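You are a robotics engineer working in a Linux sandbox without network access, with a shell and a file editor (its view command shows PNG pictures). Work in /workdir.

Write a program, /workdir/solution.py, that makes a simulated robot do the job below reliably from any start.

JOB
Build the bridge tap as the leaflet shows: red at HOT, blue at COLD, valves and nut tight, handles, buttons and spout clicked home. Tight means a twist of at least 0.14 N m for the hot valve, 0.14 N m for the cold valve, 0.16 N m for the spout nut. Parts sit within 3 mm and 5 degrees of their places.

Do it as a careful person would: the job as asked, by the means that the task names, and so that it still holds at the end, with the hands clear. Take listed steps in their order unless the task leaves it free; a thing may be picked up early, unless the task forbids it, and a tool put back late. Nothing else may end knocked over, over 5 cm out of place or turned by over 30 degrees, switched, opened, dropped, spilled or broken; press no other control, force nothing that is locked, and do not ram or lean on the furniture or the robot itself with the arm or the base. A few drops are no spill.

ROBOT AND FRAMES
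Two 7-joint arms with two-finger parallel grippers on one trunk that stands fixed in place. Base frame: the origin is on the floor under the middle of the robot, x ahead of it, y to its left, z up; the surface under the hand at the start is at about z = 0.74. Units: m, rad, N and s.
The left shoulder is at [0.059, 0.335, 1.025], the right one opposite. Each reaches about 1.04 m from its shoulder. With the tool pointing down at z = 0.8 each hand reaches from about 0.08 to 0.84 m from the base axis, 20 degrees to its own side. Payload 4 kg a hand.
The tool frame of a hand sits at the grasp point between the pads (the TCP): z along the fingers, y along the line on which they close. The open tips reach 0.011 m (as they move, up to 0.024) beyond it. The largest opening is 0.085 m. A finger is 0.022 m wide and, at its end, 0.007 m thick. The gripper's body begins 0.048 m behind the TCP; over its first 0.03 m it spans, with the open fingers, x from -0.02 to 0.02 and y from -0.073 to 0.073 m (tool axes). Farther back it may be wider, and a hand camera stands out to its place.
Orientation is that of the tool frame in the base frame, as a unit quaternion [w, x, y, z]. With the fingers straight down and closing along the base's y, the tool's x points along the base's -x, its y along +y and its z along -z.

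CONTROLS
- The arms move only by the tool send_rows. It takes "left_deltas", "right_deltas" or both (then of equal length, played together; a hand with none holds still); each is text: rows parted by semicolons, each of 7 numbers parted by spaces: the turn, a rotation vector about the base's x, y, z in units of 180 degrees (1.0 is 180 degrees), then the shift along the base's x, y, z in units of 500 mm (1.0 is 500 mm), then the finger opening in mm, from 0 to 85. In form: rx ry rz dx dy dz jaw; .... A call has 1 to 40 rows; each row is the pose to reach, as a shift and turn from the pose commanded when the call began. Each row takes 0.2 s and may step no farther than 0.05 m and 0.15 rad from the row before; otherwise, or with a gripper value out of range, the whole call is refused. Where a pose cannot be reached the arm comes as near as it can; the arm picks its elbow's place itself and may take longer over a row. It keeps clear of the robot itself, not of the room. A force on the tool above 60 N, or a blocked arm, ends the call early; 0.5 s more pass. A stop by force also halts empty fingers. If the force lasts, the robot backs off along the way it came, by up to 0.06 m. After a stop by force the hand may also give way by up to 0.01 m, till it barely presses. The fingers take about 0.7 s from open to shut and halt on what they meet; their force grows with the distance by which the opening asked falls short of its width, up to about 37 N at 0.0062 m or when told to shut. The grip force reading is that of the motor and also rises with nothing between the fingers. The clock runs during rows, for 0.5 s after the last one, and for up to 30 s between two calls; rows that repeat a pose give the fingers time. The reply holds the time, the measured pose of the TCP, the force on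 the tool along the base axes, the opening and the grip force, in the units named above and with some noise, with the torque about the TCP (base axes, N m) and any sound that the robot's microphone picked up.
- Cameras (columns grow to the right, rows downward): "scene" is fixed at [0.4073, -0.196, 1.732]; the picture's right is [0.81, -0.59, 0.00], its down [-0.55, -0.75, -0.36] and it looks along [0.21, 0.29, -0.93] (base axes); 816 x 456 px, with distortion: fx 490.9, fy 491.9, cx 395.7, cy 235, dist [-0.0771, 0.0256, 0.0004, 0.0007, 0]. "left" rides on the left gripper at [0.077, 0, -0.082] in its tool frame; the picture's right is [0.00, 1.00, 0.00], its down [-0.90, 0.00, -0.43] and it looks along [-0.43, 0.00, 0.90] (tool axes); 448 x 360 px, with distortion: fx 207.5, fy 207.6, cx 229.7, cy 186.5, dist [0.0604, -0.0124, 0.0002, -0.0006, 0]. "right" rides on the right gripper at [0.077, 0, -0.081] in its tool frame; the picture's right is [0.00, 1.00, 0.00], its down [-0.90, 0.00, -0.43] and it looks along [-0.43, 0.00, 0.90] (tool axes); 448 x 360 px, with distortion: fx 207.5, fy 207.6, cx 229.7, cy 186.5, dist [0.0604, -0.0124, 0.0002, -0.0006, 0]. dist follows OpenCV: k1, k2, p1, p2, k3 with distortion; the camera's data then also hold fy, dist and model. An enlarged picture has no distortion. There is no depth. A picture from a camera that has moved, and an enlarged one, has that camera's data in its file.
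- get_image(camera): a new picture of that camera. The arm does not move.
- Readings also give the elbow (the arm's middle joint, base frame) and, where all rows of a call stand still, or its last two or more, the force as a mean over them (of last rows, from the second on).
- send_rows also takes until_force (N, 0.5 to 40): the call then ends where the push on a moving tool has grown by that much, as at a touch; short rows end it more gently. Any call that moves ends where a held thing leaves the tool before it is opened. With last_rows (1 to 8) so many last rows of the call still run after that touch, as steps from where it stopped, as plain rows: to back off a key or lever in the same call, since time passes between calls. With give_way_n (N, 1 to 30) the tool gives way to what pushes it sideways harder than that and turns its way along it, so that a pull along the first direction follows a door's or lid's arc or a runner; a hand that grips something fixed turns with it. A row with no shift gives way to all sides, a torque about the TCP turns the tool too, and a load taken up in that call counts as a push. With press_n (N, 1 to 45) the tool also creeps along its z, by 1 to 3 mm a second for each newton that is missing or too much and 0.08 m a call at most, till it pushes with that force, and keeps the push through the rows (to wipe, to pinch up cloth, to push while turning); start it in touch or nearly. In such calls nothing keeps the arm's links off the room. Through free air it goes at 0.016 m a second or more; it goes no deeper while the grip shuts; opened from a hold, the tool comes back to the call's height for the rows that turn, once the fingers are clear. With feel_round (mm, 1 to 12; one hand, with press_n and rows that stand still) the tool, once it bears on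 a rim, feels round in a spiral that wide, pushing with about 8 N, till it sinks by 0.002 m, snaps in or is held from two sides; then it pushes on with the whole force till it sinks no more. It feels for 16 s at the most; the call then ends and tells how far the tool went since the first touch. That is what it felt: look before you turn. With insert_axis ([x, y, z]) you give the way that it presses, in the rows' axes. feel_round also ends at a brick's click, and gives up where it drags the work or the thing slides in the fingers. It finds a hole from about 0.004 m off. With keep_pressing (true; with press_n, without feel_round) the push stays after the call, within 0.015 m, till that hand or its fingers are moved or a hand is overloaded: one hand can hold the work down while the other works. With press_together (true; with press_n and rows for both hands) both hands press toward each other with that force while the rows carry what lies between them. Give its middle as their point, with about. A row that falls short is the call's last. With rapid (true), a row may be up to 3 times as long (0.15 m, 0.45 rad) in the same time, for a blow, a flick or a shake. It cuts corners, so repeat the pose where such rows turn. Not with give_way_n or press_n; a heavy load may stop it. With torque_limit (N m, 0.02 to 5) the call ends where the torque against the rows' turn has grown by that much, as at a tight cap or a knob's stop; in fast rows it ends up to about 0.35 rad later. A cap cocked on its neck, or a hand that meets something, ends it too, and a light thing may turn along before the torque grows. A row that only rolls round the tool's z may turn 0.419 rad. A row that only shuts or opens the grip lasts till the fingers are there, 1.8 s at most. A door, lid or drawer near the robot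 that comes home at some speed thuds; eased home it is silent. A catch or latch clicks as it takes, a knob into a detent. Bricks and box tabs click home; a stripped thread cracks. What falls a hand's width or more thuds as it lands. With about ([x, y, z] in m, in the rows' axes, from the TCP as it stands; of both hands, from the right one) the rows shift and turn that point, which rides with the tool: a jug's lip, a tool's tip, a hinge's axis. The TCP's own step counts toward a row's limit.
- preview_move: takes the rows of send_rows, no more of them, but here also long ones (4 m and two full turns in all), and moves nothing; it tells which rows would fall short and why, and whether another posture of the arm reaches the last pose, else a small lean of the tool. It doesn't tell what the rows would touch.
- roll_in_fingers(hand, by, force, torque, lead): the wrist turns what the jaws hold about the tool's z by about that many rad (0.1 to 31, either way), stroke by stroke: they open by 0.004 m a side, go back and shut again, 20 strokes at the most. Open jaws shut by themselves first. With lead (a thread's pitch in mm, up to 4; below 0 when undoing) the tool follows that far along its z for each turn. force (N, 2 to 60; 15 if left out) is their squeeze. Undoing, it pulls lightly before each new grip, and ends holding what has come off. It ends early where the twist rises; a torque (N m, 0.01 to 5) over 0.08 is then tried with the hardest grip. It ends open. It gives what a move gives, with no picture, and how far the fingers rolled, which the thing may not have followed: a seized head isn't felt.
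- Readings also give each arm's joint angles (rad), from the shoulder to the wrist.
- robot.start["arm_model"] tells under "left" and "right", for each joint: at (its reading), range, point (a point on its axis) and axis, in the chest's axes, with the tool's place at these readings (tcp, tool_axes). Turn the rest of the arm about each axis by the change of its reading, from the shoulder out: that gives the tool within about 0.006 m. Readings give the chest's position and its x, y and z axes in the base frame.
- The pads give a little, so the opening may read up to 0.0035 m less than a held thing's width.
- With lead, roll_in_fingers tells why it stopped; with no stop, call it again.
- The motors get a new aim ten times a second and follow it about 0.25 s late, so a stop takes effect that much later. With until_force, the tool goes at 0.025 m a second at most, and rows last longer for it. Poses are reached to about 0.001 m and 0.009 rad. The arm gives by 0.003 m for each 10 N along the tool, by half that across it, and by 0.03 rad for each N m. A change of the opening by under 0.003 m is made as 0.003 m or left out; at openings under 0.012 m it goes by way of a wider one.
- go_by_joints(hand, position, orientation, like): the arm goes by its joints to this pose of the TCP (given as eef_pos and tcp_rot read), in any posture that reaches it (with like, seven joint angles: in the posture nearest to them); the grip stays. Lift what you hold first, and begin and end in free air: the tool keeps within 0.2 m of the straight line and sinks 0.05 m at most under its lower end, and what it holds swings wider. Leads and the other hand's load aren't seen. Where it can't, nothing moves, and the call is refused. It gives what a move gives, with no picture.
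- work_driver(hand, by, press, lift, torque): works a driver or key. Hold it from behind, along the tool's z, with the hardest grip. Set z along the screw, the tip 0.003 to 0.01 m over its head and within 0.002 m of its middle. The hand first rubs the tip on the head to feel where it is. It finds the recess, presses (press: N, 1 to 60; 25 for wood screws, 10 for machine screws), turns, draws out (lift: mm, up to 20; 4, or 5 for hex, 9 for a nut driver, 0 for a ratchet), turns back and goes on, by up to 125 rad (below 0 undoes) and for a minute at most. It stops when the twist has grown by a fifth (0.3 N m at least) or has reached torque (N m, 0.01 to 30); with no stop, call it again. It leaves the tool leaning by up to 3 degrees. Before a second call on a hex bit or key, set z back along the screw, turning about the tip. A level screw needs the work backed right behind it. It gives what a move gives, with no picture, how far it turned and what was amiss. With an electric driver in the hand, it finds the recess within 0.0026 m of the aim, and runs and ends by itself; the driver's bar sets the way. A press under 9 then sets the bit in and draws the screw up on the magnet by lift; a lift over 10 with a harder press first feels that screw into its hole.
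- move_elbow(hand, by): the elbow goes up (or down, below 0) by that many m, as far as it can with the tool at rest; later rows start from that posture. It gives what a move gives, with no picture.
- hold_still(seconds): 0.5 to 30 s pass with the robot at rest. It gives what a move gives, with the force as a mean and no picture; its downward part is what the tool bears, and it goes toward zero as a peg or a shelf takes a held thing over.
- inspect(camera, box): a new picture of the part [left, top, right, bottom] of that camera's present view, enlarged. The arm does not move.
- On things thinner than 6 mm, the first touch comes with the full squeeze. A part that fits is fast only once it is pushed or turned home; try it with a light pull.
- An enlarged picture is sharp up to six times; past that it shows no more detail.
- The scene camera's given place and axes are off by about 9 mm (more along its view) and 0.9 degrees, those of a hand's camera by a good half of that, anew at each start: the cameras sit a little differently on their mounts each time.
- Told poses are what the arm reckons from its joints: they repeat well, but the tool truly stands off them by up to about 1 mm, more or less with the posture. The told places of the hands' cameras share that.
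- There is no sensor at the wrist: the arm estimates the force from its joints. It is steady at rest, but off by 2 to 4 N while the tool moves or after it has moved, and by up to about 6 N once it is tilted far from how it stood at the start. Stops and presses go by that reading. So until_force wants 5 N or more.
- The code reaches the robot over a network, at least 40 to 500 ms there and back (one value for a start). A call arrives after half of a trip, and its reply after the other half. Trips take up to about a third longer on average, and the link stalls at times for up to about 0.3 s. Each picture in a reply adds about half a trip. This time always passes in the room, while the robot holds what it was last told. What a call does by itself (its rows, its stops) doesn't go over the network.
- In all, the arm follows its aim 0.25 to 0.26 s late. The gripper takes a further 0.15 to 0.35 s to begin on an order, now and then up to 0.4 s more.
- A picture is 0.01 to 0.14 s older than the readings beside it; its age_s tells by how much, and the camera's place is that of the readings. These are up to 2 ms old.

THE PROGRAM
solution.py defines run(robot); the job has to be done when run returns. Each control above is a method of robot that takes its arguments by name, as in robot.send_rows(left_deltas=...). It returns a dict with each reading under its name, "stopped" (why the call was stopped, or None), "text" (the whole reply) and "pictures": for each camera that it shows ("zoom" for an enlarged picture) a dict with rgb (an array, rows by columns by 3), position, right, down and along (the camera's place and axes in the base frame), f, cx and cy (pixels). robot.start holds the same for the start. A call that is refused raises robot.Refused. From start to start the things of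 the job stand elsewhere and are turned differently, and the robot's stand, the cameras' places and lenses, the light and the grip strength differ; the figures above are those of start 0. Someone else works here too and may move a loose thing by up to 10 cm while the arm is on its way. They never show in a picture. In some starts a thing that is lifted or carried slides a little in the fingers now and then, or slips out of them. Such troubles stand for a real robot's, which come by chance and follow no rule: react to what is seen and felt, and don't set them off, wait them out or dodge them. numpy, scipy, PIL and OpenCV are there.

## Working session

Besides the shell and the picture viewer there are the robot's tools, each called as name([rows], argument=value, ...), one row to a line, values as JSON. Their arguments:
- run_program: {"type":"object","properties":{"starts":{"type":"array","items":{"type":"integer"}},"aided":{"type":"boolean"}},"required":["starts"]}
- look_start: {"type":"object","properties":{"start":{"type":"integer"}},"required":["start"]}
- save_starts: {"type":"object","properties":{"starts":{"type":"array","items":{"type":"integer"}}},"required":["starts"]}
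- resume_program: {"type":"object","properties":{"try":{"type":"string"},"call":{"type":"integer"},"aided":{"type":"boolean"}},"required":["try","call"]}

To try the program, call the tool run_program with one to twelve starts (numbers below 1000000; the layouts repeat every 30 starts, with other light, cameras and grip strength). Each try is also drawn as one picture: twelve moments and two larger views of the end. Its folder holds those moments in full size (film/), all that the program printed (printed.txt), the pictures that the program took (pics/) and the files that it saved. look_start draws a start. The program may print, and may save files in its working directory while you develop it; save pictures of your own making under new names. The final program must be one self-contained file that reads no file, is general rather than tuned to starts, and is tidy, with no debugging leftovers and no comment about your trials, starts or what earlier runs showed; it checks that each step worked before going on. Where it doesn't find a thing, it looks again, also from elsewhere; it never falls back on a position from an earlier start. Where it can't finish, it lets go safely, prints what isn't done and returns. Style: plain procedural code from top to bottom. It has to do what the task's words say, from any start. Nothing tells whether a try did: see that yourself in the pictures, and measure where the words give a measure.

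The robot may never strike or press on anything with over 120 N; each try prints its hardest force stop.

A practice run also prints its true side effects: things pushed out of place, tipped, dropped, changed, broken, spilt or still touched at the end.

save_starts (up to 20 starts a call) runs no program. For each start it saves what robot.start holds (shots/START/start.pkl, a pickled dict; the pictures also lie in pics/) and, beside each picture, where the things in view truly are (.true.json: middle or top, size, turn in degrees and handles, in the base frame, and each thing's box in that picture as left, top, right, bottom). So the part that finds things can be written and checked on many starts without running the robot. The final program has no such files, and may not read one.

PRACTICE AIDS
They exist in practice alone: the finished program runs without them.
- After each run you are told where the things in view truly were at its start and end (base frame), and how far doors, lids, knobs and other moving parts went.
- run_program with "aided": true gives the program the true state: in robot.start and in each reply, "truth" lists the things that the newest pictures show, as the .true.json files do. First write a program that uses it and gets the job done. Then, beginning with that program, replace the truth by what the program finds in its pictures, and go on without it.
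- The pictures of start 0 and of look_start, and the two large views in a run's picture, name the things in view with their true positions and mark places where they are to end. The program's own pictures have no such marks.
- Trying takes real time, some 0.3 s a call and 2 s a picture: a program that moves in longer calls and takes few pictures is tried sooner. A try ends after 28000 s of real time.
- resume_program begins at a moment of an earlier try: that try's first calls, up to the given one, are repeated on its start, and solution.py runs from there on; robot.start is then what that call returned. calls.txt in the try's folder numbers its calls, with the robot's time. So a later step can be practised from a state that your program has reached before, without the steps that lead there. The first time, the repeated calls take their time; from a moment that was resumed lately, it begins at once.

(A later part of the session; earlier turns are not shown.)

```bash
cd /workdir; cat dev/p4_*.py
```

```text
# ---------------------------------------------------------------- the parts, and room for the hands

def in_metres(**sizes):
    return {name: np.multiply(size, MM) for name, size in sizes.items()}


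# jaws: the least and the most opening when it is held, and the opening to take it with. Above a part's own foot:
# floor, the lowest that the fingers may go; sunk, the top of its holder. Its foot above the body's: stored; entry,
# where it first meets the tap; led, below which it has found its way in; rest, where it comes to lie; seat, where
# it is home. slack: how far it can slide down and still be held.
KINDS = {
    "valve": in_metres(jaws=(20, 29, 41), floor=24, sunk=20, stored=2, entry=62, led=52, rest=49, seat=42, slack=0),
    "shroud": in_metres(jaws=(37, 43, 55), floor=5, sunk=0, stored=0, entry=102, led=65, rest=62, seat=62, slack=0),
    "ring": in_metres(jaws=(38, 44, 56), floor=1.8, sunk=0, stored=0, entry=83, led=69, rest=66, seat=66, slack=0),
    "nut": in_metres(jaws=(37, 43, 55), floor=4, sunk=0, stored=0, entry=83, led=81.3, rest=79.5, seat=74, slack=0),
    "handle": in_metres(jaws=(20, 26, 38), floor=17.5, sunk=0, stored=0, entry=102, led=92.5, rest=89.5, seat=88, slack=0),
    "button": in_metres(jaws=(18, 24, 36), floor=7.8, sunk=6, stored=16, entry=114, led=110.7, rest=109.5, seat=108, slack=0),
    "spout": in_metres(jaws=(14, 21, 33), floor=38, sunk=30, stored=0, entry=90, led=70, rest=62, seat=60, slack=40),
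}
# How far the wood of a holder reaches round a hole, along the tap's x and y.
WOOD = in_metres(valve=(33, 20), button=(26, 20), spout=(25, 25))
# An axis of each part, and its tilts in degrees at which the part lies still and can be taken properly.
HANDY = {"valve": (2, [90]), "shroud": (2, [0, 90]), "ring": (2, [0, 180]), "nut": (2, [0, 90]), "handle": (2, [0]),
         "button": (2, [46, 90]), "spout": (1, [0, 180])}
LEAFLET = [("valve", "red"), ("valve", "blue"), ("shroud", "blue"), ("shroud", "red"), ("ring", None), ("nut", None),
           ("handle", "blue"), ("handle", "red"), ("button", "blue"), ("button", "red"), ("spout", None)]
COLOURED = ("valve", "handle", "button")
SYMMETRY = {"handle": np.pi / 2, "spout": 2 * np.pi}
# The gripper's body, its neck, its camera and the wrist, in the tool's axes.
HAND_BOXES = [np.array([[-0.02, -0.073, -0.078], [0.02, 0.073, -0.048]]),
              np.array([[-0.042, -0.045, -0.16], [0.042, 0.045, -0.078]]),
              np.array([[0.04, -0.03, -0.125], [0.105, 0.03, -0.066]]),
              np.array([[-0.055, -0.055, -0.36], [0.055, 0.055, -0.16]])]
LEANS = np.r_[0:0.3:0.06, 0.3:1.6:0.1]
HEADROOM = 0.035
# Low down, the hands keep within the table's sides and short of the leaflet.
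SIDE, SIDE_TOP, BACK = 0.405, 0.93, 0.88
LATTICE = np.mgrid[0:1:3j, 0:1:3j, 0:1:4j].reshape(3, -1).T
AZIMUTHS = np.arange(24) * np.pi / 12


def on_tap(part, height):
    """The pose of a part at its site; the spout reaches out over the labels."""
    foot = STATE["sites"][part["side"]] + KINDS[part["kind"]][height] * UP
    return STATE["tap"] @ frame(foot, turn(np.pi * (part["kind"] == "spout") * UP))


def built_at(side):
    """The shape and pose of what stands at one of the tap's three sites so far, the topmost part first."""
    site, shape = STATE["tap"] @ frame(STATE["sites"][side]), SHAPES["column" if side else "boss"]
    for part in STATE["parts"]:
        if part["fitted"] and part["side"] == side:
            shape = moved(SHAPES[part["kind"]], np.linalg.inv(site) @ on_tap(part, "seat")) + shape
    return shape, site


def built_tap():
    """The shape of the tap as it is so far, in its own axes, the middle site first."""
    sites = [built_at(side) for side in (None, "red", "blue")]
    return [solid for shape, site in sites for solid in moved(shape, np.linalg.inv(STATE["tap"]) @ site)]


def skew(part):
    """The turn that a cross or a spout on the tap still needs."""
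    if part["kind"] not in SYMMETRY:
        return 0.0
    return wrap(bearing(on_tap(part, "seat")[:3, 0]) - bearing(part["pose"][:3, 0]), SYMMETRY[part["kind"]])


def holder(kind, pose):
    """What hides the foot of a part that stands in a holder."""
    sunk, stored = KINDS[kind]["sunk"], KINDS[kind]["stored"]
    inside = sunk and pose[2, 2] > 0.99 and abs(pose[2, 3] - STATE["tap"][2, 3] - stored) < 0.005
    return [([rod(24, (0, 0, -stored / MM), (0, 0, sunk / MM))], pose)] if inside else []


def wood_round(kind, pose):
    """The pose and box of a part's holder."""
    (x, y), top = WOOD[kind], KINDS[kind]["stored"] + KINDS[kind]["sunk"] - 0.5 * MM
    return frame(np.append(pose[:2, 3], STATE["tap"][2, 3]), STATE["tap"][:3, :3]), np.array([[[-x, -y, 0], [x, y, top]]])


def obstacles(but=None):
    """Points on all that stands on the board; a lost part is taken to be where it was last."""
    clouds = [place(STATE["tap"], BODY_SKIN)] + [place(pose, box_points(boxes, 6 * MM)) for pose, boxes in STATE["wood"]]
    for part in STATE["parts"]:
        pose = on_tap(part, "seat") if part["fitted"] else part["last"] if part["pose"] is None else part["pose"]
        if pose is not None and part is not but:
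            clouds.append(place(pose, SKINS[part["kind"]]))
    return np.vstack(clouds)


def hand_boxes(opening):
    return np.vstack([finger_boxes(opening), HAND_BOXES])


def lowest(pose, boxes):
    return (place(pose, boxes.mean(1))[:, 2] - (boxes[:, 1] - boxes[:, 0]) / 2 @ np.abs(pose[2, :3])).min()


def gap(pose, boxes, points):
    """The smallest distance between the points and boxes that ride with the tool."""
    q = local(pose, points)
    q = q[np.all((q > boxes.min((0, 1)) - 0.02) & (q < boxes.max((0, 1)) + 0.02), axis=1), None]
    return np.linalg.norm(np.maximum(np.maximum(boxes[:, 0] - q, q - boxes[:, 1]), 0), axis=-1).min(initial=0.02)


def fenced_in(pose, boxes):
    """Whether boxes that ride with the tool keep off the board, and off what stands beside and behind the work."""
    points = place(pose, (boxes[:, :1] + LATTICE * (boxes[:, 1:] - boxes[:, :1])).reshape(-1, 3))
    x, y, z = points.T
    over_board = np.all((points[:, :2] > STATE["board"][0]) & (points[:, :2] < STATE["board"][1]), axis=1)
    return not np.any(over_board & (z < STATE["tap"][2, 3]) | (np.abs(y) > SIDE) & (z < SIDE_TOP) | (x > BACK + (z - TABLE) / 2))


def roomy(pose, boxes, points):
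    """Whether boxes that ride with the tool are in free air."""
    return lowest(pose, boxes) > STATE["tap"][2, 3] + HEADROOM and fenced_in(pose, boxes) and gap(pose, boxes, points) > 0.013


def travel(hand, pose, opening=None, step=0.04, load=None):
    """Go up, across above whatever stands on the way, and down to a pose."""
    start, points = STATE[hand]["aim"], obstacles(load)
    boxes = np.vstack([hand_boxes(width) for width in {float(reading(hand, "grip_width")), opening or 0.0}])
    if load:
        own = SKINS[load["kind"]]
        cloud = place(load["held"], np.vstack([own, own - KINDS[load["kind"]]["slack"] * UP]))
        boxes = np.vstack([boxes, [[cloud.min(0), cloud.max(0)]]])
    for height in min(start[2, 3], pose[2, 3]) + np.arange(0, 0.25, 0.012):
        ends = [within_reach(hand, shifted(p, (height - p[2, 3]) * UP)) if p[2, 3] < height else p for p in (start, pose)]
        if all(roomy(p, boxes, points) for p in ends[:1] + route(hand, ends[0], ends[1:], 0.02)):
            break
    return go(hand, *ends, pose, opening=opening, step=step)


def viewing_pose(hand, point, distance, aside=0.0, **how):
    """A tool pose for seeing a point from a distance, or from farther where the hand needs room."""
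    points = obstacles()
    for extra in np.arange(0, 0.25, 0.02):
        pose = viewpoint(hand, point, distance + extra, aside * inward(hand), **how)
        if roomy(pose, hand_boxes(0.085), points):
            break
    return pose


def views_from(hand, point, distance, radius, *ways):
    """Views of a point, each from as far round toward the hand's own side and as far aslant as a way says."""
    views = []
    for aside, lean in ways:
        travel(hand, viewing_pose(hand, point, distance, aside, lean=lean), opening=0.085)
        views.append(look(hand, point, radius))
    return views


def grip_frame(kind, azimuth, lean=0.0, slide=0.0, roll=0.0):
    """The tool's pose for holding a part, in the part's axes.

    The fingers' lowest edge is at the part's floor, but for a slide along their tips. A roll of half a turn puts
    the camera on the other side.
    """
    axes = pointing(azimuth, lean)
    ahead = np.interp(lean, [0, 0.6, np.pi / 2], [-0.011, -0.002, 0.005])
    edge = turn(azimuth * UP) @ [ahead, 0, KINDS[kind]["floor"]]
    position = edge + (0.011 - slide) * axes[:, 0] - fingertip(KINDS[kind]["jaws"][:2].mean()) * axes[:, 2]
    return frame(position, axes @ turn(roll * UP))


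def standoff(kind, grip):
    """How far the tool has to back away from a grip for the fingers to be well clear of the part."""
    q = local(grip, SKINS[kind])
    return 0.042 - q[(np.abs(q[:, 0]) < 0.02) & (np.abs(q[:, 1]) < 0.04), 2].min()


def strain(hand, pose):
    """How awkward a pose is for an arm, with room to lift from it; infinite where it is out of reach."""
    turned_by, span = abs(twist(hand, pose)), stretch(hand, shifted(pose, 0.03 * UP))
    if not 0.33 < span < FULL_STRETCH or turned_by > 2.7 or wrist_bend(hand, pose) > 1.9:
        return np.inf
    return 0.1 * turned_by + (2 - 2 * abs(pose[2, 2])) * turned_by ** 2 * 0.2 + 2 * max(span - 0.68, 0) + max(turned_by - 2.1, 0)


def crowding(jaws, pose, points, ground):
    """How close the open hand comes to anything at a pose; infinite where it would touch."""
    boxes = hand_boxes(jaws[2])
    bottom = lowest(pose, boxes)
    if bottom < ground + MM or lowest(pose, boxes[2:3]) < ground + 0.008 or lowest(pose, boxes[5:]) < ground + 0.008:
        return np.inf
    if not (fenced_in(pose, boxes) and fenced_in(backed(pose, 0.06), boxes)):
        return np.inf
    points = points[points[:, 2] > bottom]
    room = min(gap(pose, boxes[:6], points), gap(pose, boxes[6:], points) / 4)
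    return np.inf if room < 1.5 * MM else 200 * max(0.005 - room, 0)


def best_delivery(hand, part, grip, points):
    """The least cost, and the turn of the part about its axis, with which the hand can set it in."""
    kind, rest, options = part["kind"], on_tap(part, "rest"), []
    rise = (KINDS[kind]["entry"] - KINDS[kind]["rest"] + KINDS[kind]["slack"] - 0.018) * UP
    for spin, pose in zip(AZIMUTHS, spun(rest, AZIMUTHS) @ grip):
        # A spout may be set in askew and turned afterwards. The wrist had better leave room for the other hand.
        askew = abs(wrap(spin, SYMMETRY[kind])) if kind in SYMMETRY else 0
        extra = 0 if askew < 0.01 else 2 + askew if kind == "spout" else np.inf
        crossing = 6 * max(-inward(hand) * pose[1, 2] - 0.1, 0)
        options.append((strain(hand, shifted(pose, rise)) + extra + crossing, spin, pose))
    best = np.inf, min(options, key=first)[1]
    for cost, spin, pose in sorted(options, key=first):
        if cost < best[0]:
            cost += crowding(KINDS[kind]["jaws"], pose, points, STATE["tap"][2, 3])
        best = min(best, (cost, spin), key=first)
    return best


def delivery_cost(hand, part, grip, points):
    return best_delivery(hand, part, grip, points)[0]


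def squaring_poses(part, grip):
    """The tool's poses for turning a part on the tap in line with the body."""
    foot, angle, steps = part["pose"][:3, 3], bearing(part["pose"][:3, 0]), int(2 + abs(skew(part)) / 0.2)
    return [frame(foot, turn((angle + skew(part) * k / steps) * UP)) @ grip for k in range(1, steps + 1)]


def squaring_cost(hand, part, grip, points):
    return max(strain(hand, pose) + crowding(KINDS[part["kind"]]["jaws"], pose, points, STATE["tap"][2, 3])
               for pose in squaring_poses(part, grip))


def proper_grips(part):
    """The cost, grip and jaws of each way to take a part so that its foot stays free."""
    for azimuth, lean, slide, roll in itertools.product(AZIMUTHS, LEANS, (0, 0.004, 0.008), (0, np.pi)):
        grip = grip_frame(part["kind"], azimuth, lean, slide, roll)
        grasp = part["pose"] @ grip
        if abs(grasp[2, 1]) < 0.4 and (lean > 0.3 or slide == roll == 0):
            slant = max(lean, np.arccos(np.clip(-grasp[2, 2], -1, 1)))
            yield 3 * slant + 5 * abs(grasp[2, 1]) + 100 * slide + 0.2 * roll, grip, KINDS[part["kind"]]["jaws"]


def awry(kind, ups):
    """How far a part is from lying handily, when one of these directions in its own axes points up."""
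    axis, tilts = HANDY[kind]
    return np.abs(np.arccos(np.clip(ups[..., axis, None], -1, 1)) - np.radians(tilts)).min(-1)


def pinch_lines(kind, pose):
    """The cost, middle, azimuth, closing line and width of each level pinch.

    A pinch goes across one of a part's solids, from end to end or, at a cost, slantwise over the whole part.
    """
    own, centre = place(pose, SKINS[kind]), place(pose, CENTRES[kind])
    for azimuth in AZIMUTHS:
        line = turn(azimuth * UP)[:, 1]
        for solid in SHAPES[kind]:
            at = pose @ solid["frame"]
            if abs(line @ at[:3, 2]) < 0.135:
                across = unit(line - at[:3, 2] * (line @ at[:3, 2]))
                yield 0, place(at, solid["ball"][0]), azimuth, across, 2 * solid["section"][:, 0].max()
        spread = ((own - centre) @ line)[np.abs((own - centre) @ np.cross(line, UP)) < 0.012]
        if kind != "spout":
            cost = 0 if abs(line @ pose[:3, 2]) > 0.985 else 4
            yield cost, centre + line * (spread.min() + spread.max()) / 2, azimuth, line, np.ptp(spread)


def any_grips(part):
    """The cost, grip and jaws of each pinch by which a part can be moved; cheap where it can then be laid handily."""
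    kind, pose = part["kind"], part["pose"]
    own, ups = place(pose, SKINS[kind]), np.array([pointing(0, lean)[2] for lean in np.arange(-0.8, 1.05, 0.05)])
    for (cost, middle, azimuth, line, width), lean in itertools.product(pinch_lines(kind, pose), np.arange(-0.75, 1.25, 0.15)):
        axes = turn(swing(turn(azimuth * UP)[:, 1], line)) @ pointing(azimuth, lean)
        cost += 6 * awry(kind, ups @ axes.T @ pose[:3, :3]).min() + 0.5 * abs(lean) + 20 * np.linalg.norm(middle - own.mean(0))
        for depth, aside in itertools.product((0.009, 0.005, 0.002), (0, -0.004, 0.004, -0.008, 0.008)):
            grasp = frame(middle + aside * axes[:, 0] + (depth - fingertip(width)) * axes[:, 2], axes)
            if gap(grasp, finger_boxes(width + 0.003), own) > 0:
                for play in (0.012, 0.006):
                    jaws = 0.5 * width, width + 0.004, width + play
                    yield cost + 100 * (0.021 - depth + abs(aside) - play), np.linalg.inv(pose) @ grasp, jaws


def plan_grasp(part, grips, onward=None):
    """The hand, grip and jaws that best take a part, or None; onward gives the cost of what is to follow."""
    pose, others, options = part["pose"], obstacles(part), []
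    own = place(pose, SKINS[part["kind"]])
    points, ground = np.vstack([others, own]), min(own[:, 2].min(), STATE["tap"][2, 3])
    for cost, grip, jaws in grips(part):
        cost += 1.5 * sum(np.abs(pose @ grip - missed).max() < 0.3 for missed in part["missed"])
        options += [(cost + strain(hand, pose @ grip), hand, grip, jaws) for hand in HANDS]
    best = np.inf, None
    for cost, hand, grip, jaws in sorted(options, key=first):
        if cost < best[0]:
            cost += crowding(jaws, pose @ grip, points, ground)
        if cost < best[0] and onward:
            cost += onward(hand, part, grip, others)
        best = min(best, (cost, (hand, grip, jaws)), key=first)
    return best[1]


def free_spots(points):
    """The roomiest spots of the board, among those half way between the places where things stood."""
    spots = [(a + b) / 2 for a, b in itertools.combinations(STATE["homes"], 2)]
    return sorted(spots, key=lambda spot: -np.linalg.norm(points[:, :2] - spot[:2], axis=1).min())[:12]


def plan_release(hand, part):
    """The tool's pose for laying the held part handily on a free spot."""
    points, ground = obstacles(part), STATE["tap"][2, 3]
    boxes, cloud = hand_boxes(part["jaws"][2]), place(part["held"], SKINS[part["kind"]])
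    options = []
    for azimuth, lean in itertools.product(AZIMUTHS, np.arange(-0.9, 1.5, 0.05)):
        pose = frame(axes=pointing(azimuth, lean))
        bottom = place(pose, cloud)[:, 2].min()
        clear = min(bottom, lowest(pose, boxes), lowest(pose, boxes[2:3]) - 0.007, lowest(pose, boxes[5:]) - 0.007)
        pose = shifted(pose, (ground + 0.002 - clear) * UP - place(pose, cloud.mean(0)) * [1, 1, 0])
        axes = (pose @ part["held"])[:3, :3]
        # With its top toward the robot, a lying part is the easiest to take again.
        options.append((6 * awry(part["kind"], axes[2]) + 100 * (bottom - clear) + 0.6 * (1 + axes[0, 2]), pose))
    best, spots = (np.inf, None), free_spots(points)
    for (cost, pose), (rank, spot) in itertools.product(sorted(options, key=first), enumerate(spots)):
        pose = shifted(pose, spot * [1, 1, 0])
        if cost < best[0]:
            cost += 0.03 * rank + strain(hand, pose)
        if cost < best[0] and gap(pose, np.array([[cloud.min(0), cloud.max(0)]]), points) > 0.005:
            best = min(best, (cost + crowding(part["jaws"], pose, points, ground), pose), key=first)
    return best[1]
```

```bash
cd /workdir; cat dev/p5_*.py
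```

```text
# ---------------------------------------------------------------- finding things

# Where the hands look, in turn, until all is found: the middles of patches of the table within their reach.
PATCHES = [(0.69, 0.18), (0.69, -0.18), (0.56, -0.3), (0.56, 0.3), (0.55, 0), (0.78, 0), (0.72, 0.36), (0.72, -0.36)]
# How far the board reaches beyond the things that stand on it.
MARGIN = (0.045, 0.065)


def overlook(point):
    """Bring the nearer hand high over a point; gives the hand and four views of the patch round it."""
    hand = use(nearest_hand(point))
    distance = np.linalg.norm((point - STATE[hand]["shoulder"])[:2])
    lean = np.interp(distance, [0.45, 0.8], [0.25, 0.65])
    travel(hand, viewing_pose(hand, point, 0.33, lean=lean, above=0.1), opening=0.085)
    return hand, [look(hand, point + [x, y, 0], 0.125) for x in (-0.085, 0.085) for y in (-0.1, 0.1)]


def hints(views, shape, rests, count):
    """The likeliest poses of a shape in several views, with their scores."""
    found = [best_of([view], shape, [pose], 0.004) for view in views for _, pose in scan(view, shape, rests)[:count]]
    return sorted(found, key=first, reverse=True)


def find_tap(level, heights):
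    """Find the body by its middle, its turn by its columns, and its sides by its labels."""
    shape = built_tap()
    for x, y in [(0.66, 0)] + PATCHES:
        hand, views = overlook(np.array([x, y, level + 0.05]))
        for _, pose in hints(views, built_at(None)[0], [frame((0, 0, level))], 2)[:4]:
            view = look(hand, place(pose, BOSS_TOP), 0.13)
            poses = [p for height in heights for p in spun(shifted(pose, height * UP), np.arange(0, np.pi, 0.035))]
            quality, pose = measure([view], shape, poses, 0.02, effort=fit)
            if quality > GOOD_FIT and read_labels(view, frame(pose[:3, 3], turn(bearing(pose[:3, 0]) * UP))):
                return True
    return False


def colour_of(view, kind, pose):
    if kind in COLOURED:
        return "red" if redness(view, place(pose, circle(0.008, middle_of(SHAPES[kind])[2], 24))) > 0.05 else "blue"
    return None


def suits(part, kind, colour):
    return part["kind"] == kind and (kind not in COLOURED or part["side"] == colour)


def stored_pose(kind):
    return frame((0, 0, STATE["tap"][2, 3] + KINDS[kind]["stored"]))


def identify(view, point):
    """The quality, kind and pose of the upright part that best explains what a view shows at a point."""
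    results = []
    for kind, rest in ((kind, stored_pose(kind)) for kind in KINDS):
        shape = SHAPES[kind][:2]
        middle = place(rest, middle_of(shape))
        pose = shifted(rest, on_plane(view, project(view, point), middle[2]) - middle)
        quality, pose = measure([view], shape, [pose], 0.016, holder(kind, pose), fit)
        results.append((quality, kind, pose))
    return max(results, key=first)


def find_turn(kind, pose, others=()):
    """Go and look at a cross or a spout whose axis is known; gives the quality and its whole pose."""
    reach = np.linalg.norm(SKINS[kind][:, :2], axis=1).max()
    centre = place(pose, SKINS[kind].mean(0) * UP)
    views = views_from(use(nearest_hand(centre)), centre, 0.13 + 1.6 * reach, 1.1 * reach + 0.012, (0, 0.2 + 5 * reach))
    return measure(views, SHAPES[kind], spun(pose, np.arange(0, SYMMETRY[kind], 0.04)), 0.01, others)


def survey(point):
    """Note every part still unaccounted for that stands upright in a patch."""
    hand, views = overlook(point)
    wanted = [part for part in STATE["parts"] if part["pose"] is None]
    found = [(score, place(pose, middle_of(SHAPES[kind]))) for kind in {part["kind"] for part in wanted}
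             for score, pose in hints(views, SHAPES[kind][:2], [stored_pose(kind)], 3)]
    examined = [place(part["pose"], middle_of(SHAPES[part["kind"]])) for part in STATE["parts"] if part["pose"] is not None]
    sightings = []
    for score, middle in sorted(found, key=first, reverse=True):
        beside_tap = np.any(np.abs(local(STATE["tap"], middle)[:2]) > (0.06, 0.125))
        if score > 0.36 and beside_tap and all(np.linalg.norm((middle - other)[:2]) > 0.024 for other in examined):
            examined.append(middle)
            view = look(hand, middle, 0.04)
            quality, kind, pose = identify(view, middle)
            sightings.append((quality, kind, colour_of(view, kind, pose), pose))
    for quality, kind, colour, pose in sorted(sightings, key=first, reverse=True):
        takers = [part for part in wanted if part["pose"] is None and suits(part, kind, colour)]
        taken = any(part["pose"] is not None and np.linalg.norm(part["pose"][:2, 3] - pose[:2, 3]) < 0.02 for part in STATE["parts"])
        if quality > GOOD_FIT and takers and not taken:
            takers[0]["pose"] = pose
            STATE["homes"].append(pose[:3, 3])
            STATE["wood"] += [wood_round(kind, pose)] if holder(kind, pose) else []
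            STATE["board"] = np.min(STATE["homes"], 0)[:2] - MARGIN, np.max(STATE["homes"], 0)[:2] + MARGIN
    for part in wanted:
        if part["pose"] is not None and part["kind"] in SYMMETRY:
            quality, pose = find_turn(part["kind"], part["pose"], holder(part["kind"], part["pose"]))
            part["pose"] = pose if quality > 0.4 else None


def find_parts():
    for x, y in PATCHES:
        if any(part["pose"] is None for part in STATE["parts"]):
            survey(np.array([x, y, STATE["tap"][2, 3] + 0.02]))


# ---------------------------------------------------------------- finding what has been moved or has fallen

def scene_view():
    """The fixed camera's picture, without distortion, with both arms at rest."""
    for hand in HANDS:
        park(hand)
        unwind(hand)
    picture = act("inspect", camera="scene", box=[0, 0, *STATE["scene size"]])["pictures"]["zoom"]
    return make_view(picture, STATE["scene error"] @ camera_pose(picture), np.zeros(6), [])


def calibrate_scene():
    """Find how the fixed camera really sits, by the body and the parts where the hands have seen them."""
    view, things = scene_view(), [(BODY, STATE["tap"])]
    things += [(SHAPES[part["kind"]][:2], part["pose"]) for part in STATE["parts"] if part["pose"] is not None]
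    shape = [solid for solids, pose in things for solid in moved(solids, pose)]
    quality, pose = fit_hard([view], shape, best_of([view], shape, [frame()], 0.07)[1], [0.02] * 6)
    if quality > 0.3:
        STATE["scene error"] = np.linalg.inv(pose)


def changes(before, view, size):
    """The strength and place of each spot where the fixed camera's view has changed by more than a slight shift."""
    height = STATE["tap"][2, 3] + 0.012
    blur = 0.4 * size * view["f"] / (view["camera"][2, 3] - height)
    near, change = np.ones((3, 3)), 0
    for a, b in itertools.permutations((before["image"], view["image"])):
        change += np.linalg.norm(a - np.clip(a, (cv2.erode(b, near) + b) / 2, (cv2.dilate(b, near) + b) / 2), axis=-1)
    change = cv2.GaussianBlur(np.clip(change - 3 * np.median(change), 0, 3), (0, 0), blur)
    peaks = np.argwhere((change == cv2.dilate(change, np.ones((7, 7)))) & (change > 0.1))
    found = [(change[row, column], on_plane(view, (column, row), height)) for row, column in peaks]
    return [(strength, point) for strength, point in found if 0.28 < point[0] < BACK + 0.02 and abs(point[1]) < SIDE]


def ways_to_lie(kind):
    """Turns of a part that sample all the ways in which it may come to lie."""
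    spins = AZIMUTHS[AZIMUTHS < SYMMETRY.get(kind, 0.1) - 0.01]
    return [turn(a * UP) @ turn([0, tilt, 0]) @ turn(spin * UP) for tilt in np.linspace(0, np.pi, 13) for spin in spins
            for a in np.linspace(0, 2 * np.pi, int(1 + 26 * np.sin(tilt)), endpoint=False)]


def centre_of(kind, pose):
    return place(pose, CENTRES[kind])


def likely_poses(views, kind, point, reach):
    """The poses, in any way of lying and at any height that there is near a point, that best explain some views."""
    shape, points, ground = SHAPES[kind], obstacles(), STATE["tap"][2, 3]
    near = points[np.linalg.norm((points - point)[:, :2], axis=1) < reach + 0.01, 2] - ground
    step = SIZES[kind] / 22
    coarse = [shrunk(view, min(local(view["camera"], point)[2] / view["f"] / step, 1)) for view in views]
    shifts = np.moveaxis(np.mgrid[-reach:reach:step, -reach:reach:step, -0.015:0.016:1.5 * step], 0, -1)
    shifts = shifts.reshape(len(shifts), -1, 3)
    found = []
    for level in ground + np.arange(0.002, min(near.max(initial=0), 0.11) + 0.015, 0.03):
        centre = np.append(point[:2], level + CENTRES[kind][2])
        pixels = np.array([project(view, centre + shifts) - project(view, centre) for view in coarse])
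        for axes in ways_to_lie(kind):
            foot = np.append((point - axes @ CENTRES[kind])[:2], level - (SKINS[kind] @ axes[2]).min())
            found.append(search_together(coarse, shape, frame(foot, axes), shifts, pixels))
    found.sort(key=first, reverse=True)
    upright = [pose for _, pose in found if pose[2, 2] > 0.95]
    return upright[:6] + [pose for _, pose in found if pose[2, 2] <= 0.95][:40]


def tube_scores(views, axes, centres):
    """How well the spout's middle line runs along the streaks in some views, for many turns and centres."""
    line, total = centres[:, None] + (TUBE - CENTRES["spout"]) @ axes.transpose(0, 2, 1), 0
    for view in views:
        uv = project(view, line)
        along, uv = np.diff(uv, axis=1), (uv[:, 1:] + uv[:, :-1]) / 2
        channels = np.round(np.arctan2(along[..., 0], -along[..., 1]) * 12 / np.pi).astype(int) % 12
        u, v = np.moveaxis(np.clip(np.round(uv), 0, np.array(view["streaks"].shape[:0:-1]) - 1).astype(int), -1, 0)
        total = total + (view["streaks"][channels, v, u] * in_picture(view, uv)).mean(1)
    return total


def likely_spouts(views, point, reach):
    """Poses of the spout near a point: the best of very many, each bettered by ever smaller trial steps."""
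    views = [shrunk(view, min(local(view["camera"], point)[2] / view["f"] / (1.2 * MM), 1)) for view in views]
    for view in views:
        view["streaks"] = np.array([cv2.GaussianBlur(edges, (0, 0), 4) for edges in edge_maps(view)])
    turns = np.array(ways_to_lie("spout"))
    heights = STATE["tap"][2, 3] + 0.012 - ((TUBE - CENTRES["spout"]) @ turns[:, 2].T).min(0)
    found = []
    for shift in np.mgrid[-reach:reach:0.012, -reach:reach:0.012].reshape(2, -1).T:
        centres = np.c_[np.tile(point[:2] + shift, (len(turns), 1)), heights]
        scores = tube_scores(views, turns, centres)
        found += [(scores[k], turns[k], centres[k]) for k in np.argsort(scores)[-3:]]
    chance = np.random.default_rng(0)
    for size, keep in ((1, 200), (0.7, 100), (0.5, 60), (0.3, 40), (0.2, 30), (0.1, 20)):
        found = sorted(found, key=first, reverse=True)[:keep]
        for k, (_, axes, centre) in enumerate(found):
            steps = size * chance.normal(size=(400, 6)) * (np.arange(400) > 0)[:, None]
            turns, centres = turn(0.13 * steps[:, :3]) @ axes, centre + 0.007 * steps[:, 3:]
            found[k] = max(zip(tube_scores(views, turns, centres), turns, centres), key=first)
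    return [frame(centre - axes @ CENTRES["spout"], axes) for _, axes, centre in found]


def accounted_for(kind, pose):
    """Whether the body or another part is known to be where this one seems to be."""
    if kind == "spout":
        return False
    shapes = [built_at(side) for side in STATE["sites"]]
    shapes += [(SHAPES[part["kind"]], part["pose"]) for part in STATE["parts"] if part["pose"] is not None]
    marks, radius = [place(pose, middle_of(SHAPES[kind])), pose[:3, 3]], SHAPES[kind][0]["section"][:, 0].max()
    for (shape, at), mark in itertools.product(shapes, marks):
        alike = radius < shape[0]["section"][:, 0].max() + 0.007
        if alike and np.linalg.norm((place(at, middle_of(shape)) - mark) * [1, 1, 0.7]) < 0.004:
            return True
    probes = local(pose, place(STATE["tap"], BODY_SKIN))[:, None] + 0.0015 * np.vstack([np.eye(3), -np.eye(3)])
    return sum(within(solid, local(solid["frame"], probes)).all(1).sum() for solid in SHAPES[kind]) > 3


def may_be(part, view, pose):
    """Whether a thing at a pose can be this part."""
    kind = part["kind"]
    shows_top = unit(view["camera"][:3, 3] - pose[:3, 3]) @ pose[:3, 2] > 0.7
    return not accounted_for(kind, pose) and (not shows_top or suits(part, kind, colour_of(view, kind, pose)))


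def best_pose(views, part, poses):
    """The quality and pose that come of fitting a part to some views from several poses."""
    kind, tap = part["kind"], [(built_tap(), STATE["tap"])]
    for scale, keep, effort in ((0.5, 8, fit), (1, 2, fit), (1, 1, fit_hard)):
        copies = [shrunk(view, scale) for view in views]
        found = [effort(copies, SHAPES[kind], pose, LOOSE, tap + holder(kind, pose))[:2] for pose in poses]
        found = sorted((f for f in found if may_be(part, views[-1], f[1])), key=first, reverse=True)[:keep]
        poses = [pose for _, pose in found]
    return found[0] if found else (0, None)


def locate(part, point):
    """Look for a part that lies near a point in any way; gives the quality and pose of what fits best."""
    kind, size, found = part["kind"], SIZES[part["kind"]], []
    poses = [pose for pose in (part["last"], part["origin"], on_tap(part, "rest"))
             if pose is not None and np.linalg.norm((centre_of(kind, pose) - point)[:2]) < size]
    for reach, ways in ((0.03 + 0.4 * size, ((0.4, 0.8), (0, 0.1))), (0.01 + 0.4 * size, ((-0.6, 0.7), (1.0, 0.3)))):
        views = views_from(use(nearest_hand(point)), point, 0.19 + size, size + reach + 0.005, *ways)
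        poses += likely_spouts(views, point, reach) if kind == "spout" else likely_poses(views, kind, point, reach)
        quality, pose = best_pose(views, part, poses)
        if kind == "ring" and quality and pose[2, 2] < 0:
            pose = turned(pose, np.pi * pose[:3, 0], centre_of(kind, pose))
        found.append((quality, pose))
        if not 0.38 < quality < SURE_FIT:
            break
        point, poses = centre_of(kind, pose), [pose]
    return np.mean([quality for quality, _ in found]), max(found, key=first)[1]


def places_to_look(part, last):
    """Where a missing part may be: where the table has just changed, where it was last, and where it was taken."""
    view, ranked, places = scene_view(), [(0.35, last)], []
    if part["origin"] is not None:
        ranked.append((0.36, centre_of(part["kind"], part["origin"])))
    for age, before in ((0, STATE["scenes"][-1]), (0.6, STATE["scenes"][0])):
        for strength, point in changes(before, view, SIZES[part["kind"]]):
            emptied = any(np.linalg.norm((point - home)[:2]) < 0.014 for home in STATE["homes"])
            built_on = age > 0 and np.all(np.abs(local(STATE["tap"], point)[:2]) < (0.05, 0.12))
            faint = 0.15 * np.log(3 / strength)
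            ranked.append((age + faint + np.linalg.norm((point - last)[:2]) + (emptied or built_on), point))
    for _, point in sorted(ranked, key=first)[:16]:
        if all(np.linalg.norm((point - other)[:2]) > 0.015 for other in places):
            places.append(point)
    return places


def find_again(part):
    """Look for a part at its likely places, and then all over the table; tells whether it was found."""
    last = STATE["tap"][:3, 3] if part["last"] is None else centre_of(part["kind"], part["last"])
    best = 0, None
    for count, point in enumerate(places_to_look(part, last)):
        best = max(best, locate(part, point), key=first)
        # The longer nothing better turns up, the less a sighting has to show.
        if best[0] > max(0.6 - 0.025 * count, GOOD_FIT):
            break
    if best[0] > GOOD_FIT:
        part["pose"] = best[1]
    for x, y in [last[:2]] + PATCHES:
        if part["pose"] is None:
            survey(np.array([x, y, STATE["tap"][2, 3] + 0.02]))
    return part["pose"] is not None
```

```bash
cd /workdir; cat dev/p6_*.py dev/p7_*.py dev/p8_*.py
```

```text
# ---------------------------------------------------------------- taking and setting in

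PUSHES = (15, 25, 35, 45)
SQUARE = np.radians(2)
SIDE_VIEWS = ((0.45, 0.8), (1.2, 1.25))
SPARE_VIEWS = ((0, 1.1), (0.6, 1.3), (1.6, 1.2), (1.1, 0.7), (1.8, 0.6), (0.7, 0.3), (-0.4, 0.7))
WRIST_BULK = [[-0.08, -0.08, -0.38], [0.08, 0.08, -0.17]]


def holding(hand, part):
    return part["jaws"][0] < reading(hand, "grip_width") < part["jaws"][1]


def empty(hand):
    return reading(hand, "grip_width") < 0.003


def small_turns(kind, reach):
    return np.arange(-reach, reach + 0.01, 0.04) if kind in SYMMETRY else [0]


def middle_seen(kind):
    """The point of a part to look at from the fingers."""
    return np.array([0, 0, KINDS[kind]["floor"] + 0.004])


def close_look(hand, part):
    """Measure a loose part from near by; tells whether it is there."""
    kind, pose = part["kind"], part["pose"]
    view = look(hand, place(pose, middle_seen(kind)), max(0.045, 0.9 * SIZES[kind]))
    quality, pose = measure([view], SHAPES[kind], spun(pose, small_turns(kind, 0.16)), 0.015, holder(kind, pose))
    if quality > GOOD_FIT:
        part["pose"] = pose
    return quality > GOOD_FIT


def lose(part, pose):
    """Note that a part has to be looked for, starting at a pose."""
    part.update(pose=None, last=pose)


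def fallen(part, pose):
    """Where a part that falls from a pose comes down."""
    points, foot = obstacles(part), pose[:3, 3]
    under = points[(np.linalg.norm((points - foot)[:, :2], axis=1) < 0.012) & (points[:, 2] < foot[2]), 2]
    return shifted(pose, (under.max(initial=STATE["tap"][2, 3]) - foot[2]) * UP)


def close_on(hand, part, grip):
    """From its standoff, bring the open hand round a part and shut it; tells whether it holds the part."""
    pose, away = part["pose"] @ grip, standoff(part["kind"], grip)
    if go_exactly(hand, backed(pose, away - 0.012), pose):
        nudge(hand, opening=0)
    part["held"] = np.linalg.inv(tool_pose(hand)) @ part["pose"]
    part["held"][1, 3] = np.linalg.inv(grip)[1, 3]
    if holding(hand, part) and STATE[hand]["opening"] == 0:
        return True
    part["missed"].append(pose)
    let_go(hand, part)
    return False


def approach(part, hand, grip, jaws):
    use(hand)
    part["jaws"] = jaws
    travel(hand, within_reach(hand, backed(part["pose"] @ grip, standoff(part["kind"], grip))), jaws[2])


def own_view(hand, part):
    kind = part["kind"]
    return [look(hand, place(tool_pose(hand) @ part["held"], middle_seen(kind)), max(0.036, 0.7 * SIZES[kind]))]


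def watching_ways(hand, points, middle, distance):
    """The two ways, well apart, from which a hand best sees some points past the other hand."""
    tool, own, options = tool_pose(other_hand(hand)), box_points(hand_boxes(0.085), 0.03), []
    boxes = hand_boxes(reading(other_hand(hand), "grip_width"))
    bulk = np.vstack([boxes, [WRIST_BULK]])
    for rank, (aside, lean) in enumerate(SIDE_VIEWS + SPARE_VIEWS):
        pose = viewing_pose(hand, middle, distance, aside, lean=lean)
        eye = (pose @ STATE[hand]["told mount"])[:3, 3]
        cramped = any(gap(tool, bulk, place(p, own)) < 0.015 for p in route(hand, rest_pose(hand), [pose], 0.04))
        hidden = behind_boxes(bulk, tool, eye, points).mean()
        options.append((hidden + 2 * cramped + 0.06 * (rank > 1), unit(eye - middle), (aside, lean)))
    pairs = [(a[0] + b[0] + 3 * max(a[1] @ b[1] - 0.8, 0), (a[2], b[2])) for a, b in itertools.combinations(options, 2)]
    return min(pairs)[1]


def watched_views(hand, part):
    """Views, by the other hand's camera, of a held part and the site under it."""
    kind, tool, watcher, (shape, site) = part["kind"], tool_pose(hand), other_hand(hand), built_at(part["side"])
    points = np.vstack([place(tool @ part["held"], SKINS[kind]), place(site, middle_of(shape) + circle(0.02, -0.02, 8))])
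    middle = (points.min(0) + points.max(0)) / 2
    radius = np.linalg.norm(points - middle, axis=1).max() + 0.01
    distance = 0.19 + radius / 2
    views = views_from(watcher, middle, distance, radius, *watching_ways(watcher, points, middle, distance))
    park(watcher)
    return [dict(view, screens=[(tool, hand_boxes(reading(hand, "grip_width")))] + view["screens"]) for view in views]


def sight_held(hand, part, views):
    """Measure how the part sits in the fingers; tells whether it is still there, and hasn't swung far round."""
    kind, shape, tool = part["kind"], SHAPES[part["kind"]], views[0]["screens"][0][0]
    expected, best = tool @ part["held"], (0, None)
    # A part may have slid between the pads, spun between them, and tipped about the line on which they close.
    tips = np.linspace(-0.9, 0.9, 15) if kind == "spout" else np.linspace(-0.5, 0.5, 11)
    stages = [(0, [0], 1, 0.005, 0.002)]
    stages += [(slide, tips, 2.5, 0.015, 0.005) for slide in np.arange(0, KINDS[kind]["slack"] + 0.01, 0.02)]
    for slide, tips, spin, reach, spread in stages:
        slid = expected @ frame(-slide * UP)
        poses = [turned(pose, tip * tool[:3, 1], place(expected, middle_seen(kind)))
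                 for tip in tips for pose in spun(slid, np.multiply(small_turns(kind, 0.12), spin))]
        if best[0] < SURE_FIT:
            for pose in best_of(views, shape, poses, reach, level=False)[1], slid:
                if best[0] < SURE_FIT:
                    best = max(best, fit_hard(views, shape, pose, [spread] * 3 + [0.1] * 3, prior=slid), key=first)
    if best[0] < GOOD_FIT:
        return False
    part.update(held=np.linalg.inv(tool) @ best[1], sure=best[0] > 0.66)
    return holding(hand, part) and best[1][:3, 2] @ expected[:3, 2] > np.cos(0.3)


def sight_site(hand, part, views):
    """Measure where the part's site stands, as some views show it past the held part; tells whether it shows."""
    shape, pose = built_at(part["side"])
    others = [(SHAPES[part["kind"]], tool_pose(hand) @ part["held"])]
    start = best_of(views, shape, [pose], 0.012, others=others)[1]
    quality, found, _ = fit(views, shape, start, LEVEL if len(views) == 1 else FREE, others)
    if quality > 0.4:
        STATE["tap"] = shifted(STATE["tap"], (place(found, middle_of(shape)) - place(pose, middle_of(shape))) * [1, 1, 0])
    return quality > 0.4


def hover_pose(part, spin, height):
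    return spun(shifted(on_tap(part, "entry"), height * UP), [spin])[0] @ np.linalg.inv(part["held"])


def foot_height(hand, part):
    return (tool_pose(hand) @ part["held"])[2, 3] - STATE["tap"][2, 3]


def line_up(hand, part, watched):
    """Carry the held part to just above its site, measuring both on the way.

    The other hand watches if asked to, and where the hand's own camera can't see past the part.
    """
    spin = best_delivery(hand, part, np.linalg.inv(part["held"]), obstacles(part))[1]
    near, (shape, site) = hover_pose(part, spin, 0.025), built_at(part["side"])
    if stretch(hand, near) > FULL_STRETCH + 0.01:
        return False
    if watched or part["kind"] == "spout" or -near[2, 2] < np.cos(0.6):
        travel(hand, hover_pose(part, spin, KINDS[part["kind"]]["slack"] + 0.016), step=0.035, load=part)
        views = holding(hand, part) and watched_views(hand, part)
        seen = views and sight_held(hand, part, views) and sight_site(hand, part, views)
    else:
        travel(hand, within_reach(hand, shifted(near, turn(heading(near) * UP) @ [-0.045, 0, 0])), step=0.035, load=part)
        seen = (holding(hand, part) and sight_held(hand, part, own_view(hand, part))
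                and sight_site(hand, part, [look(hand, place(site, middle_of(shape)), 0.04)])
                and go(hand, hover_pose(part, spin, 0.012), hover_pose(part, spin, 0.008), step=0.025)
                and sight_held(hand, part, own_view(hand, part)))
    lowered = spun(on_tap(part, "rest"), [spin])[0] @ np.linalg.inv(part["held"])
    room = seen and gap(lowered, hand_boxes(part["jaws"][2]), obstacles(part)) > 0
    return room and go_exactly(hand, hover_pose(part, spin, 0.008), hover_pose(part, spin, 0.003), within=0.7 * MM)


def set_in(hand, part):
    """Lower the held part into its site, feeling round for the way if need be; tells whether it found that."""
    sizes = KINDS[part["kind"]]
    rows = int(6 + (sizes["entry"] - sizes["rest"]) / 0.003)
    press(hand, 8, rows)
    if foot_height(hand, part) > sizes["led"] - 0.8 * MM and not STATE["clicked"]:
        nudge(hand, rows=5, press_n=10, insert_axis=[0, 0, -1], feel_round=3)
        press(hand, 8, rows)
    return foot_height(hand, part) < sizes["led"] or STATE["clicked"]


def push(hand):
    """Push down harder and harder, until something clicks."""
    for force in PUSHES:
        if not STATE["clicked"]:
            press(hand, force)
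    for _ in range(2):
        if not STATE["clicked"] and 35 < reading(hand, "force")[2] < 50:
            nudge(hand, -0.003 * UP, rows=4)


def let_go(hand, part):
    """Open the fingers and draw them back along the tool's axis."""
    unload(hand)
    nudge(hand, opening=part["jaws"][2])
    go(hand, backed(STATE[hand]["aim"], standoff(part["kind"], np.linalg.inv(part["held"]))), step=0.025)


def put_down(hand, part, back):
    """Lower the held part until it rests, back where it was taken or else on a free spot, and let go of it."""
    pose, height = None if back else plan_release(hand, part), KINDS[part["kind"]]["sunk"] + 0.012
    pose = part["pose"] @ np.linalg.inv(part["held"]) if pose is None else pose
    travel(hand, within_reach(hand, shifted(pose, height * UP)), step=0.03, load=part)
    if not empty(hand):
        nudge(hand, pose[:3, 3] - STATE[hand]["aim"][:3, 3], rows=int(height / 0.004), until_force=8)
    lose(part, fallen(part, tool_pose(hand) @ part["held"]))
    let_go(hand, part)


def sight_placed(part, height):
    """Look at a part on the tap; tells whether it stands upright at its site at that height, and notes its pose."""
    kind, expected, views = part["kind"], spun(on_tap(part, height), [-skew(part)])[0], []
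    centre, size = centre_of(kind, expected), SIZES[kind]
    hand = use(nearest_hand(centre))
    for ways in ([SIDE_VIEWS, [(0.8, 1.0)]] if kind == "spout" else [[(0, 0.05 + 3 * size)], [(0.5, 0.6)]]):
        views += views_from(hand, centre, 0.14 + 1.15 * size, size + 0.018, *ways)
        quality, pose = measure(views, SHAPES[kind], spun(expected, small_turns(kind, 0.4)), 0.008, [built_at(part["side"])])
        if quality > GOOD_FIT and abs(pose[2, 3] - expected[2, 3]) < max(0.0023, size / 20) and pose[2, 2] > np.cos(0.07):
            part["pose"] = pose
            STATE["tap"] = shifted(STATE["tap"], (pose[:3, 3] - expected[:3, 3]) * [1, 1, 0])
            return True
    lose(part, expected)
    return False


def take(part, hand, grip, jaws):
    """Pick a part up; where that fails, it is left to be looked for again."""
    approach(part, hand, grip, jaws)
    part["origin"] = part["pose"]
    found_twice = part["last"] is not None and np.linalg.norm(centre_of(part["kind"], part["pose"] - part["last"])) < 0.003
    if (close_look(hand, part) or found_twice) and close_on(hand, part, grip):
        return True
    lose(part, part["pose"])
    return False


def lift(hand, part):
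    unload(hand)
    go(hand, shifted(STATE[hand]["aim"], (KINDS[part["kind"]]["sunk"] + 0.01) * UP), step=0.015)


def lay_better(part):
    """Move a part that can't be brought from where and how it lies to a free spot, turning it over if need be."""
    plan = plan_grasp(part, any_grips)
    if plan is None:
        lose(part, part["pose"])
    elif take(part, *plan):
        lift(plan[0], part)
        put_down(plan[0], part, back=False)


def bring(part):
    """Take a part and set it in at its site. Where that fails, it is left to be looked for again."""
    plan = plan_grasp(part, proper_grips, delivery_cost)
    if plan is None:
        return lay_better(part)
    if not take(part, *plan):
        return
    hand, grip, _ = plan
    for attempt in range(3):
        lift(hand, part)
        if holding(hand, part) and line_up(hand, part, watched=attempt == 1) and set_in(hand, part):
            axes = turn(bearing((tool_pose(hand) @ part["held"])[:3, 0]) * UP)
            part["pose"] = frame(on_tap(part, "rest")[:3, 3], axes)
            if part["kind"] in ("button", "spout") and part["sure"] and abs(skew(part)) < SQUARE:
                push(hand)
            let_go(hand, part)
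            return STATE["clicked"] or sight_placed(part, "rest")
        if empty(hand):
            return lose(part, fallen(part, tool_pose(hand) @ part["held"]))
    part["missed"].append(part["pose"] @ grip)
    put_down(hand, part, back=part["pose"][2, 2] > 0.99)
    find_tap(STATE["tap"][2, 3], [0])


# ---------------------------------------------------------------- making fast

STROKE = 4 * np.pi / 3
PITCH = 1.5 * MM
TIGHT = 0.3


def screw_home(part):
    """Turn a part that rests on its thread clockwise, stroke by stroke; tells whether it came tight."""
    kind, pose = part["kind"], part["pose"]
    hand, opening = nearest_hand(pose[:3, 3]), KINDS[kind]["jaws"][1] + 0.009
    start = frame(pose[:3, 3]) @ grip_frame(kind, outward(hand, pose[:3, 3]) + STROKE / 2)
    use(hand)
    travel(hand, backed(start, standoff(kind, grip_frame(kind, 0))), opening)
    thread, lead = KINDS[kind]["rest"] - KINDS[kind]["seat"], PITCH * STROKE / (2 * np.pi)
    for sunk in np.arange(0, thread + 2 * lead, lead):
        if not go_exactly(hand, shifted(start, -min(sunk, thread) * UP)):
            return False
        # The first stroke presses lightly, so that the thread takes.
        sink = lead + 0.002 * (sunk == 0)
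        steps = np.arange(12) / 11
        if send(hand, [(-STROKE * t * UP, -sink * t * UP, 0) for t in steps], torque_limit=1.3 * TIGHT)["stopped"]:
            break
        send(hand, [(STROKE * t * UP, (sink - lead) * t * UP, opening) for t in steps])
    # It is tight when a fresh grip can hardly turn it with the whole torque.
    for _ in range(7):
        reply = act("roll_in_fingers", hand=hand, by=7, force=20, torque=TIGHT, lead=PITCH / MM)
        STATE[hand].update(aim=tool_pose(hand), opening=float(reading(hand, "grip_width")))
        firm = "twist" in str(reply["stopped"])
        if reply["stopped"] and (not firm or reply["fingers rolled"] < 0.1):
            break
    go(hand, shifted(STATE[hand]["aim"], 0.04 * UP), step=0.02)
    return firm


def set_square(part):
    """Turn a cross or a spout on the tap in line with the body; a spout that nearly was so is pushed home too."""
    plan = plan_grasp(part, proper_grips, squaring_cost)
    if plan is None:
        return
    hand, grip, _ = plan
    approach(part, *plan)
    if close_on(hand, part, grip):
        go(hand, *squaring_poses(part, grip))
        if part["kind"] == "spout" and abs(skew(part)) < 0.15:
            push(hand)
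        part["pose"] = on_tap(part, "rest")
        let_go(hand, part)


def push_home(part):
    """Push on a part's top with shut fingertips."""
    top = place(part["pose"], middle_of(SHAPES[part["kind"]]))
    hand = nearest_hand(top)
    use(hand)
    pose = frame(top + (fingertip(0) + 0.003) * UP, pointing(outward(hand, top)))
    travel(hand, backed(pose, 0.02), 0)
    if go_exactly(hand, pose):
        push(hand)
    unload(hand)
    go(hand, backed(pose, 0.03), step=0.02)


def make_fast(part):
    """Do the next thing that a part resting at its site needs; tells whether it is then home."""
    kind = part["kind"]
    if kind in ("shroud", "ring"):
        return True
    if kind in ("valve", "nut"):
        part["fast"] = screw_home(part)
    elif not STATE["clicked"] and (kind == "spout" or abs(skew(part)) > SQUARE):
        set_square(part)
    elif not STATE["clicked"]:
        push_home(part)
    part["fast"] |= STATE["clicked"]
    return sight_placed(part, "seat") and part["fast"]


# ---------------------------------------------------------------- the job

def at_site(part):
    """Whether a part stands upright on its own site, at least as low as it sinks by itself."""
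    shift = part["pose"][:3, 3] - on_tap(part, "rest")[:3, 3]
    return np.linalg.norm(shift[:2]) < 0.004 and -0.01 < shift[2] < 0.003 and part["pose"][2, 2] > np.cos(0.07)


def fit_part(part):
    """Bring one part to its place and make it fast; tells whether that worked."""
    STATE["clicked"] = False
    STATE["scenes"].append(scene_view())
    for _ in range(12):
        if part["pose"] is None and not find_again(part):
            return False
        if at_site(part):
            if make_fast(part):
                return True
        elif part["fast"]:
            return False
        else:
            bring(part)
    return False


def begin(robot):
    parts = [{"kind": kind, "side": side, "pose": None, "last": None, "origin": None, "missed": [], "fast": False, "fitted": False}
             for kind, side in LEAFLET]
    STATE.clear()
    STATE.update(robot=robot, readings=dict(robot.start), busy=None, clicked=False, parts=parts, wood=[], homes=[],
                 board=np.zeros((2, 2)), scenes=[], tap=frame((0, 0, TABLE)), sites={"red": (0, SPAN, 0), "blue": (0, -SPAN, 0), None: (0, 0, 0)})
    STATE.update({"scene error": frame(), "scene size": robot.start["pictures"]["scene"]["rgb"].shape[1::-1]})
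    for hand in HANDS:
        STATE[hand] = describe_hand(robot.start, hand)


def build():
    for hand in HANDS:
        unwind(hand)
    STATE["scenes"].append(scene_view())
    if not any(find_tap(TABLE + 0.01, np.arange(-0.02, 0.021, 0.01)) and calibrate() for _ in range(3)):
        print("The tap's body was not found.")
        return
    find_parts()
    calibrate_scene()
    for part in STATE["parts"]:
        part["fitted"] = fit_part(part)
        if not part["fitted"]:
            return


def withdraw(hand):
    """Lower whatever a hand still holds until it rests, let go of it, and move clear."""
    if STATE[hand]["opening"] == 0 and not empty(hand):
        nudge(hand, (TABLE - reading(hand, "eef_pos")[2]) * UP, rows=40, until_force=8)
        nudge(hand, opening=reading(hand, "grip_width") + 0.012)
        go(hand, backed(STATE[hand]["aim"], 0.05))
    park(hand)


def report():
    for part in STATE["parts"]:
        name = {"red": "hot ", "blue": "cold ", None: ""}[part["side"]] + part["kind"]
        if not part["fitted"]:
            print(f"Not done: the {name} is not fitted.")
        elif abs(skew(part)) > np.radians(5):
            print(f"Not done: the {name} has clicked home askew.")


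def run(robot):
    begin(robot)
    try:
        build()
    except robot.Refused as refusal:
        print("A move was refused:", refusal)
    for hand in HANDS:
        withdraw(hand)
    report()
```

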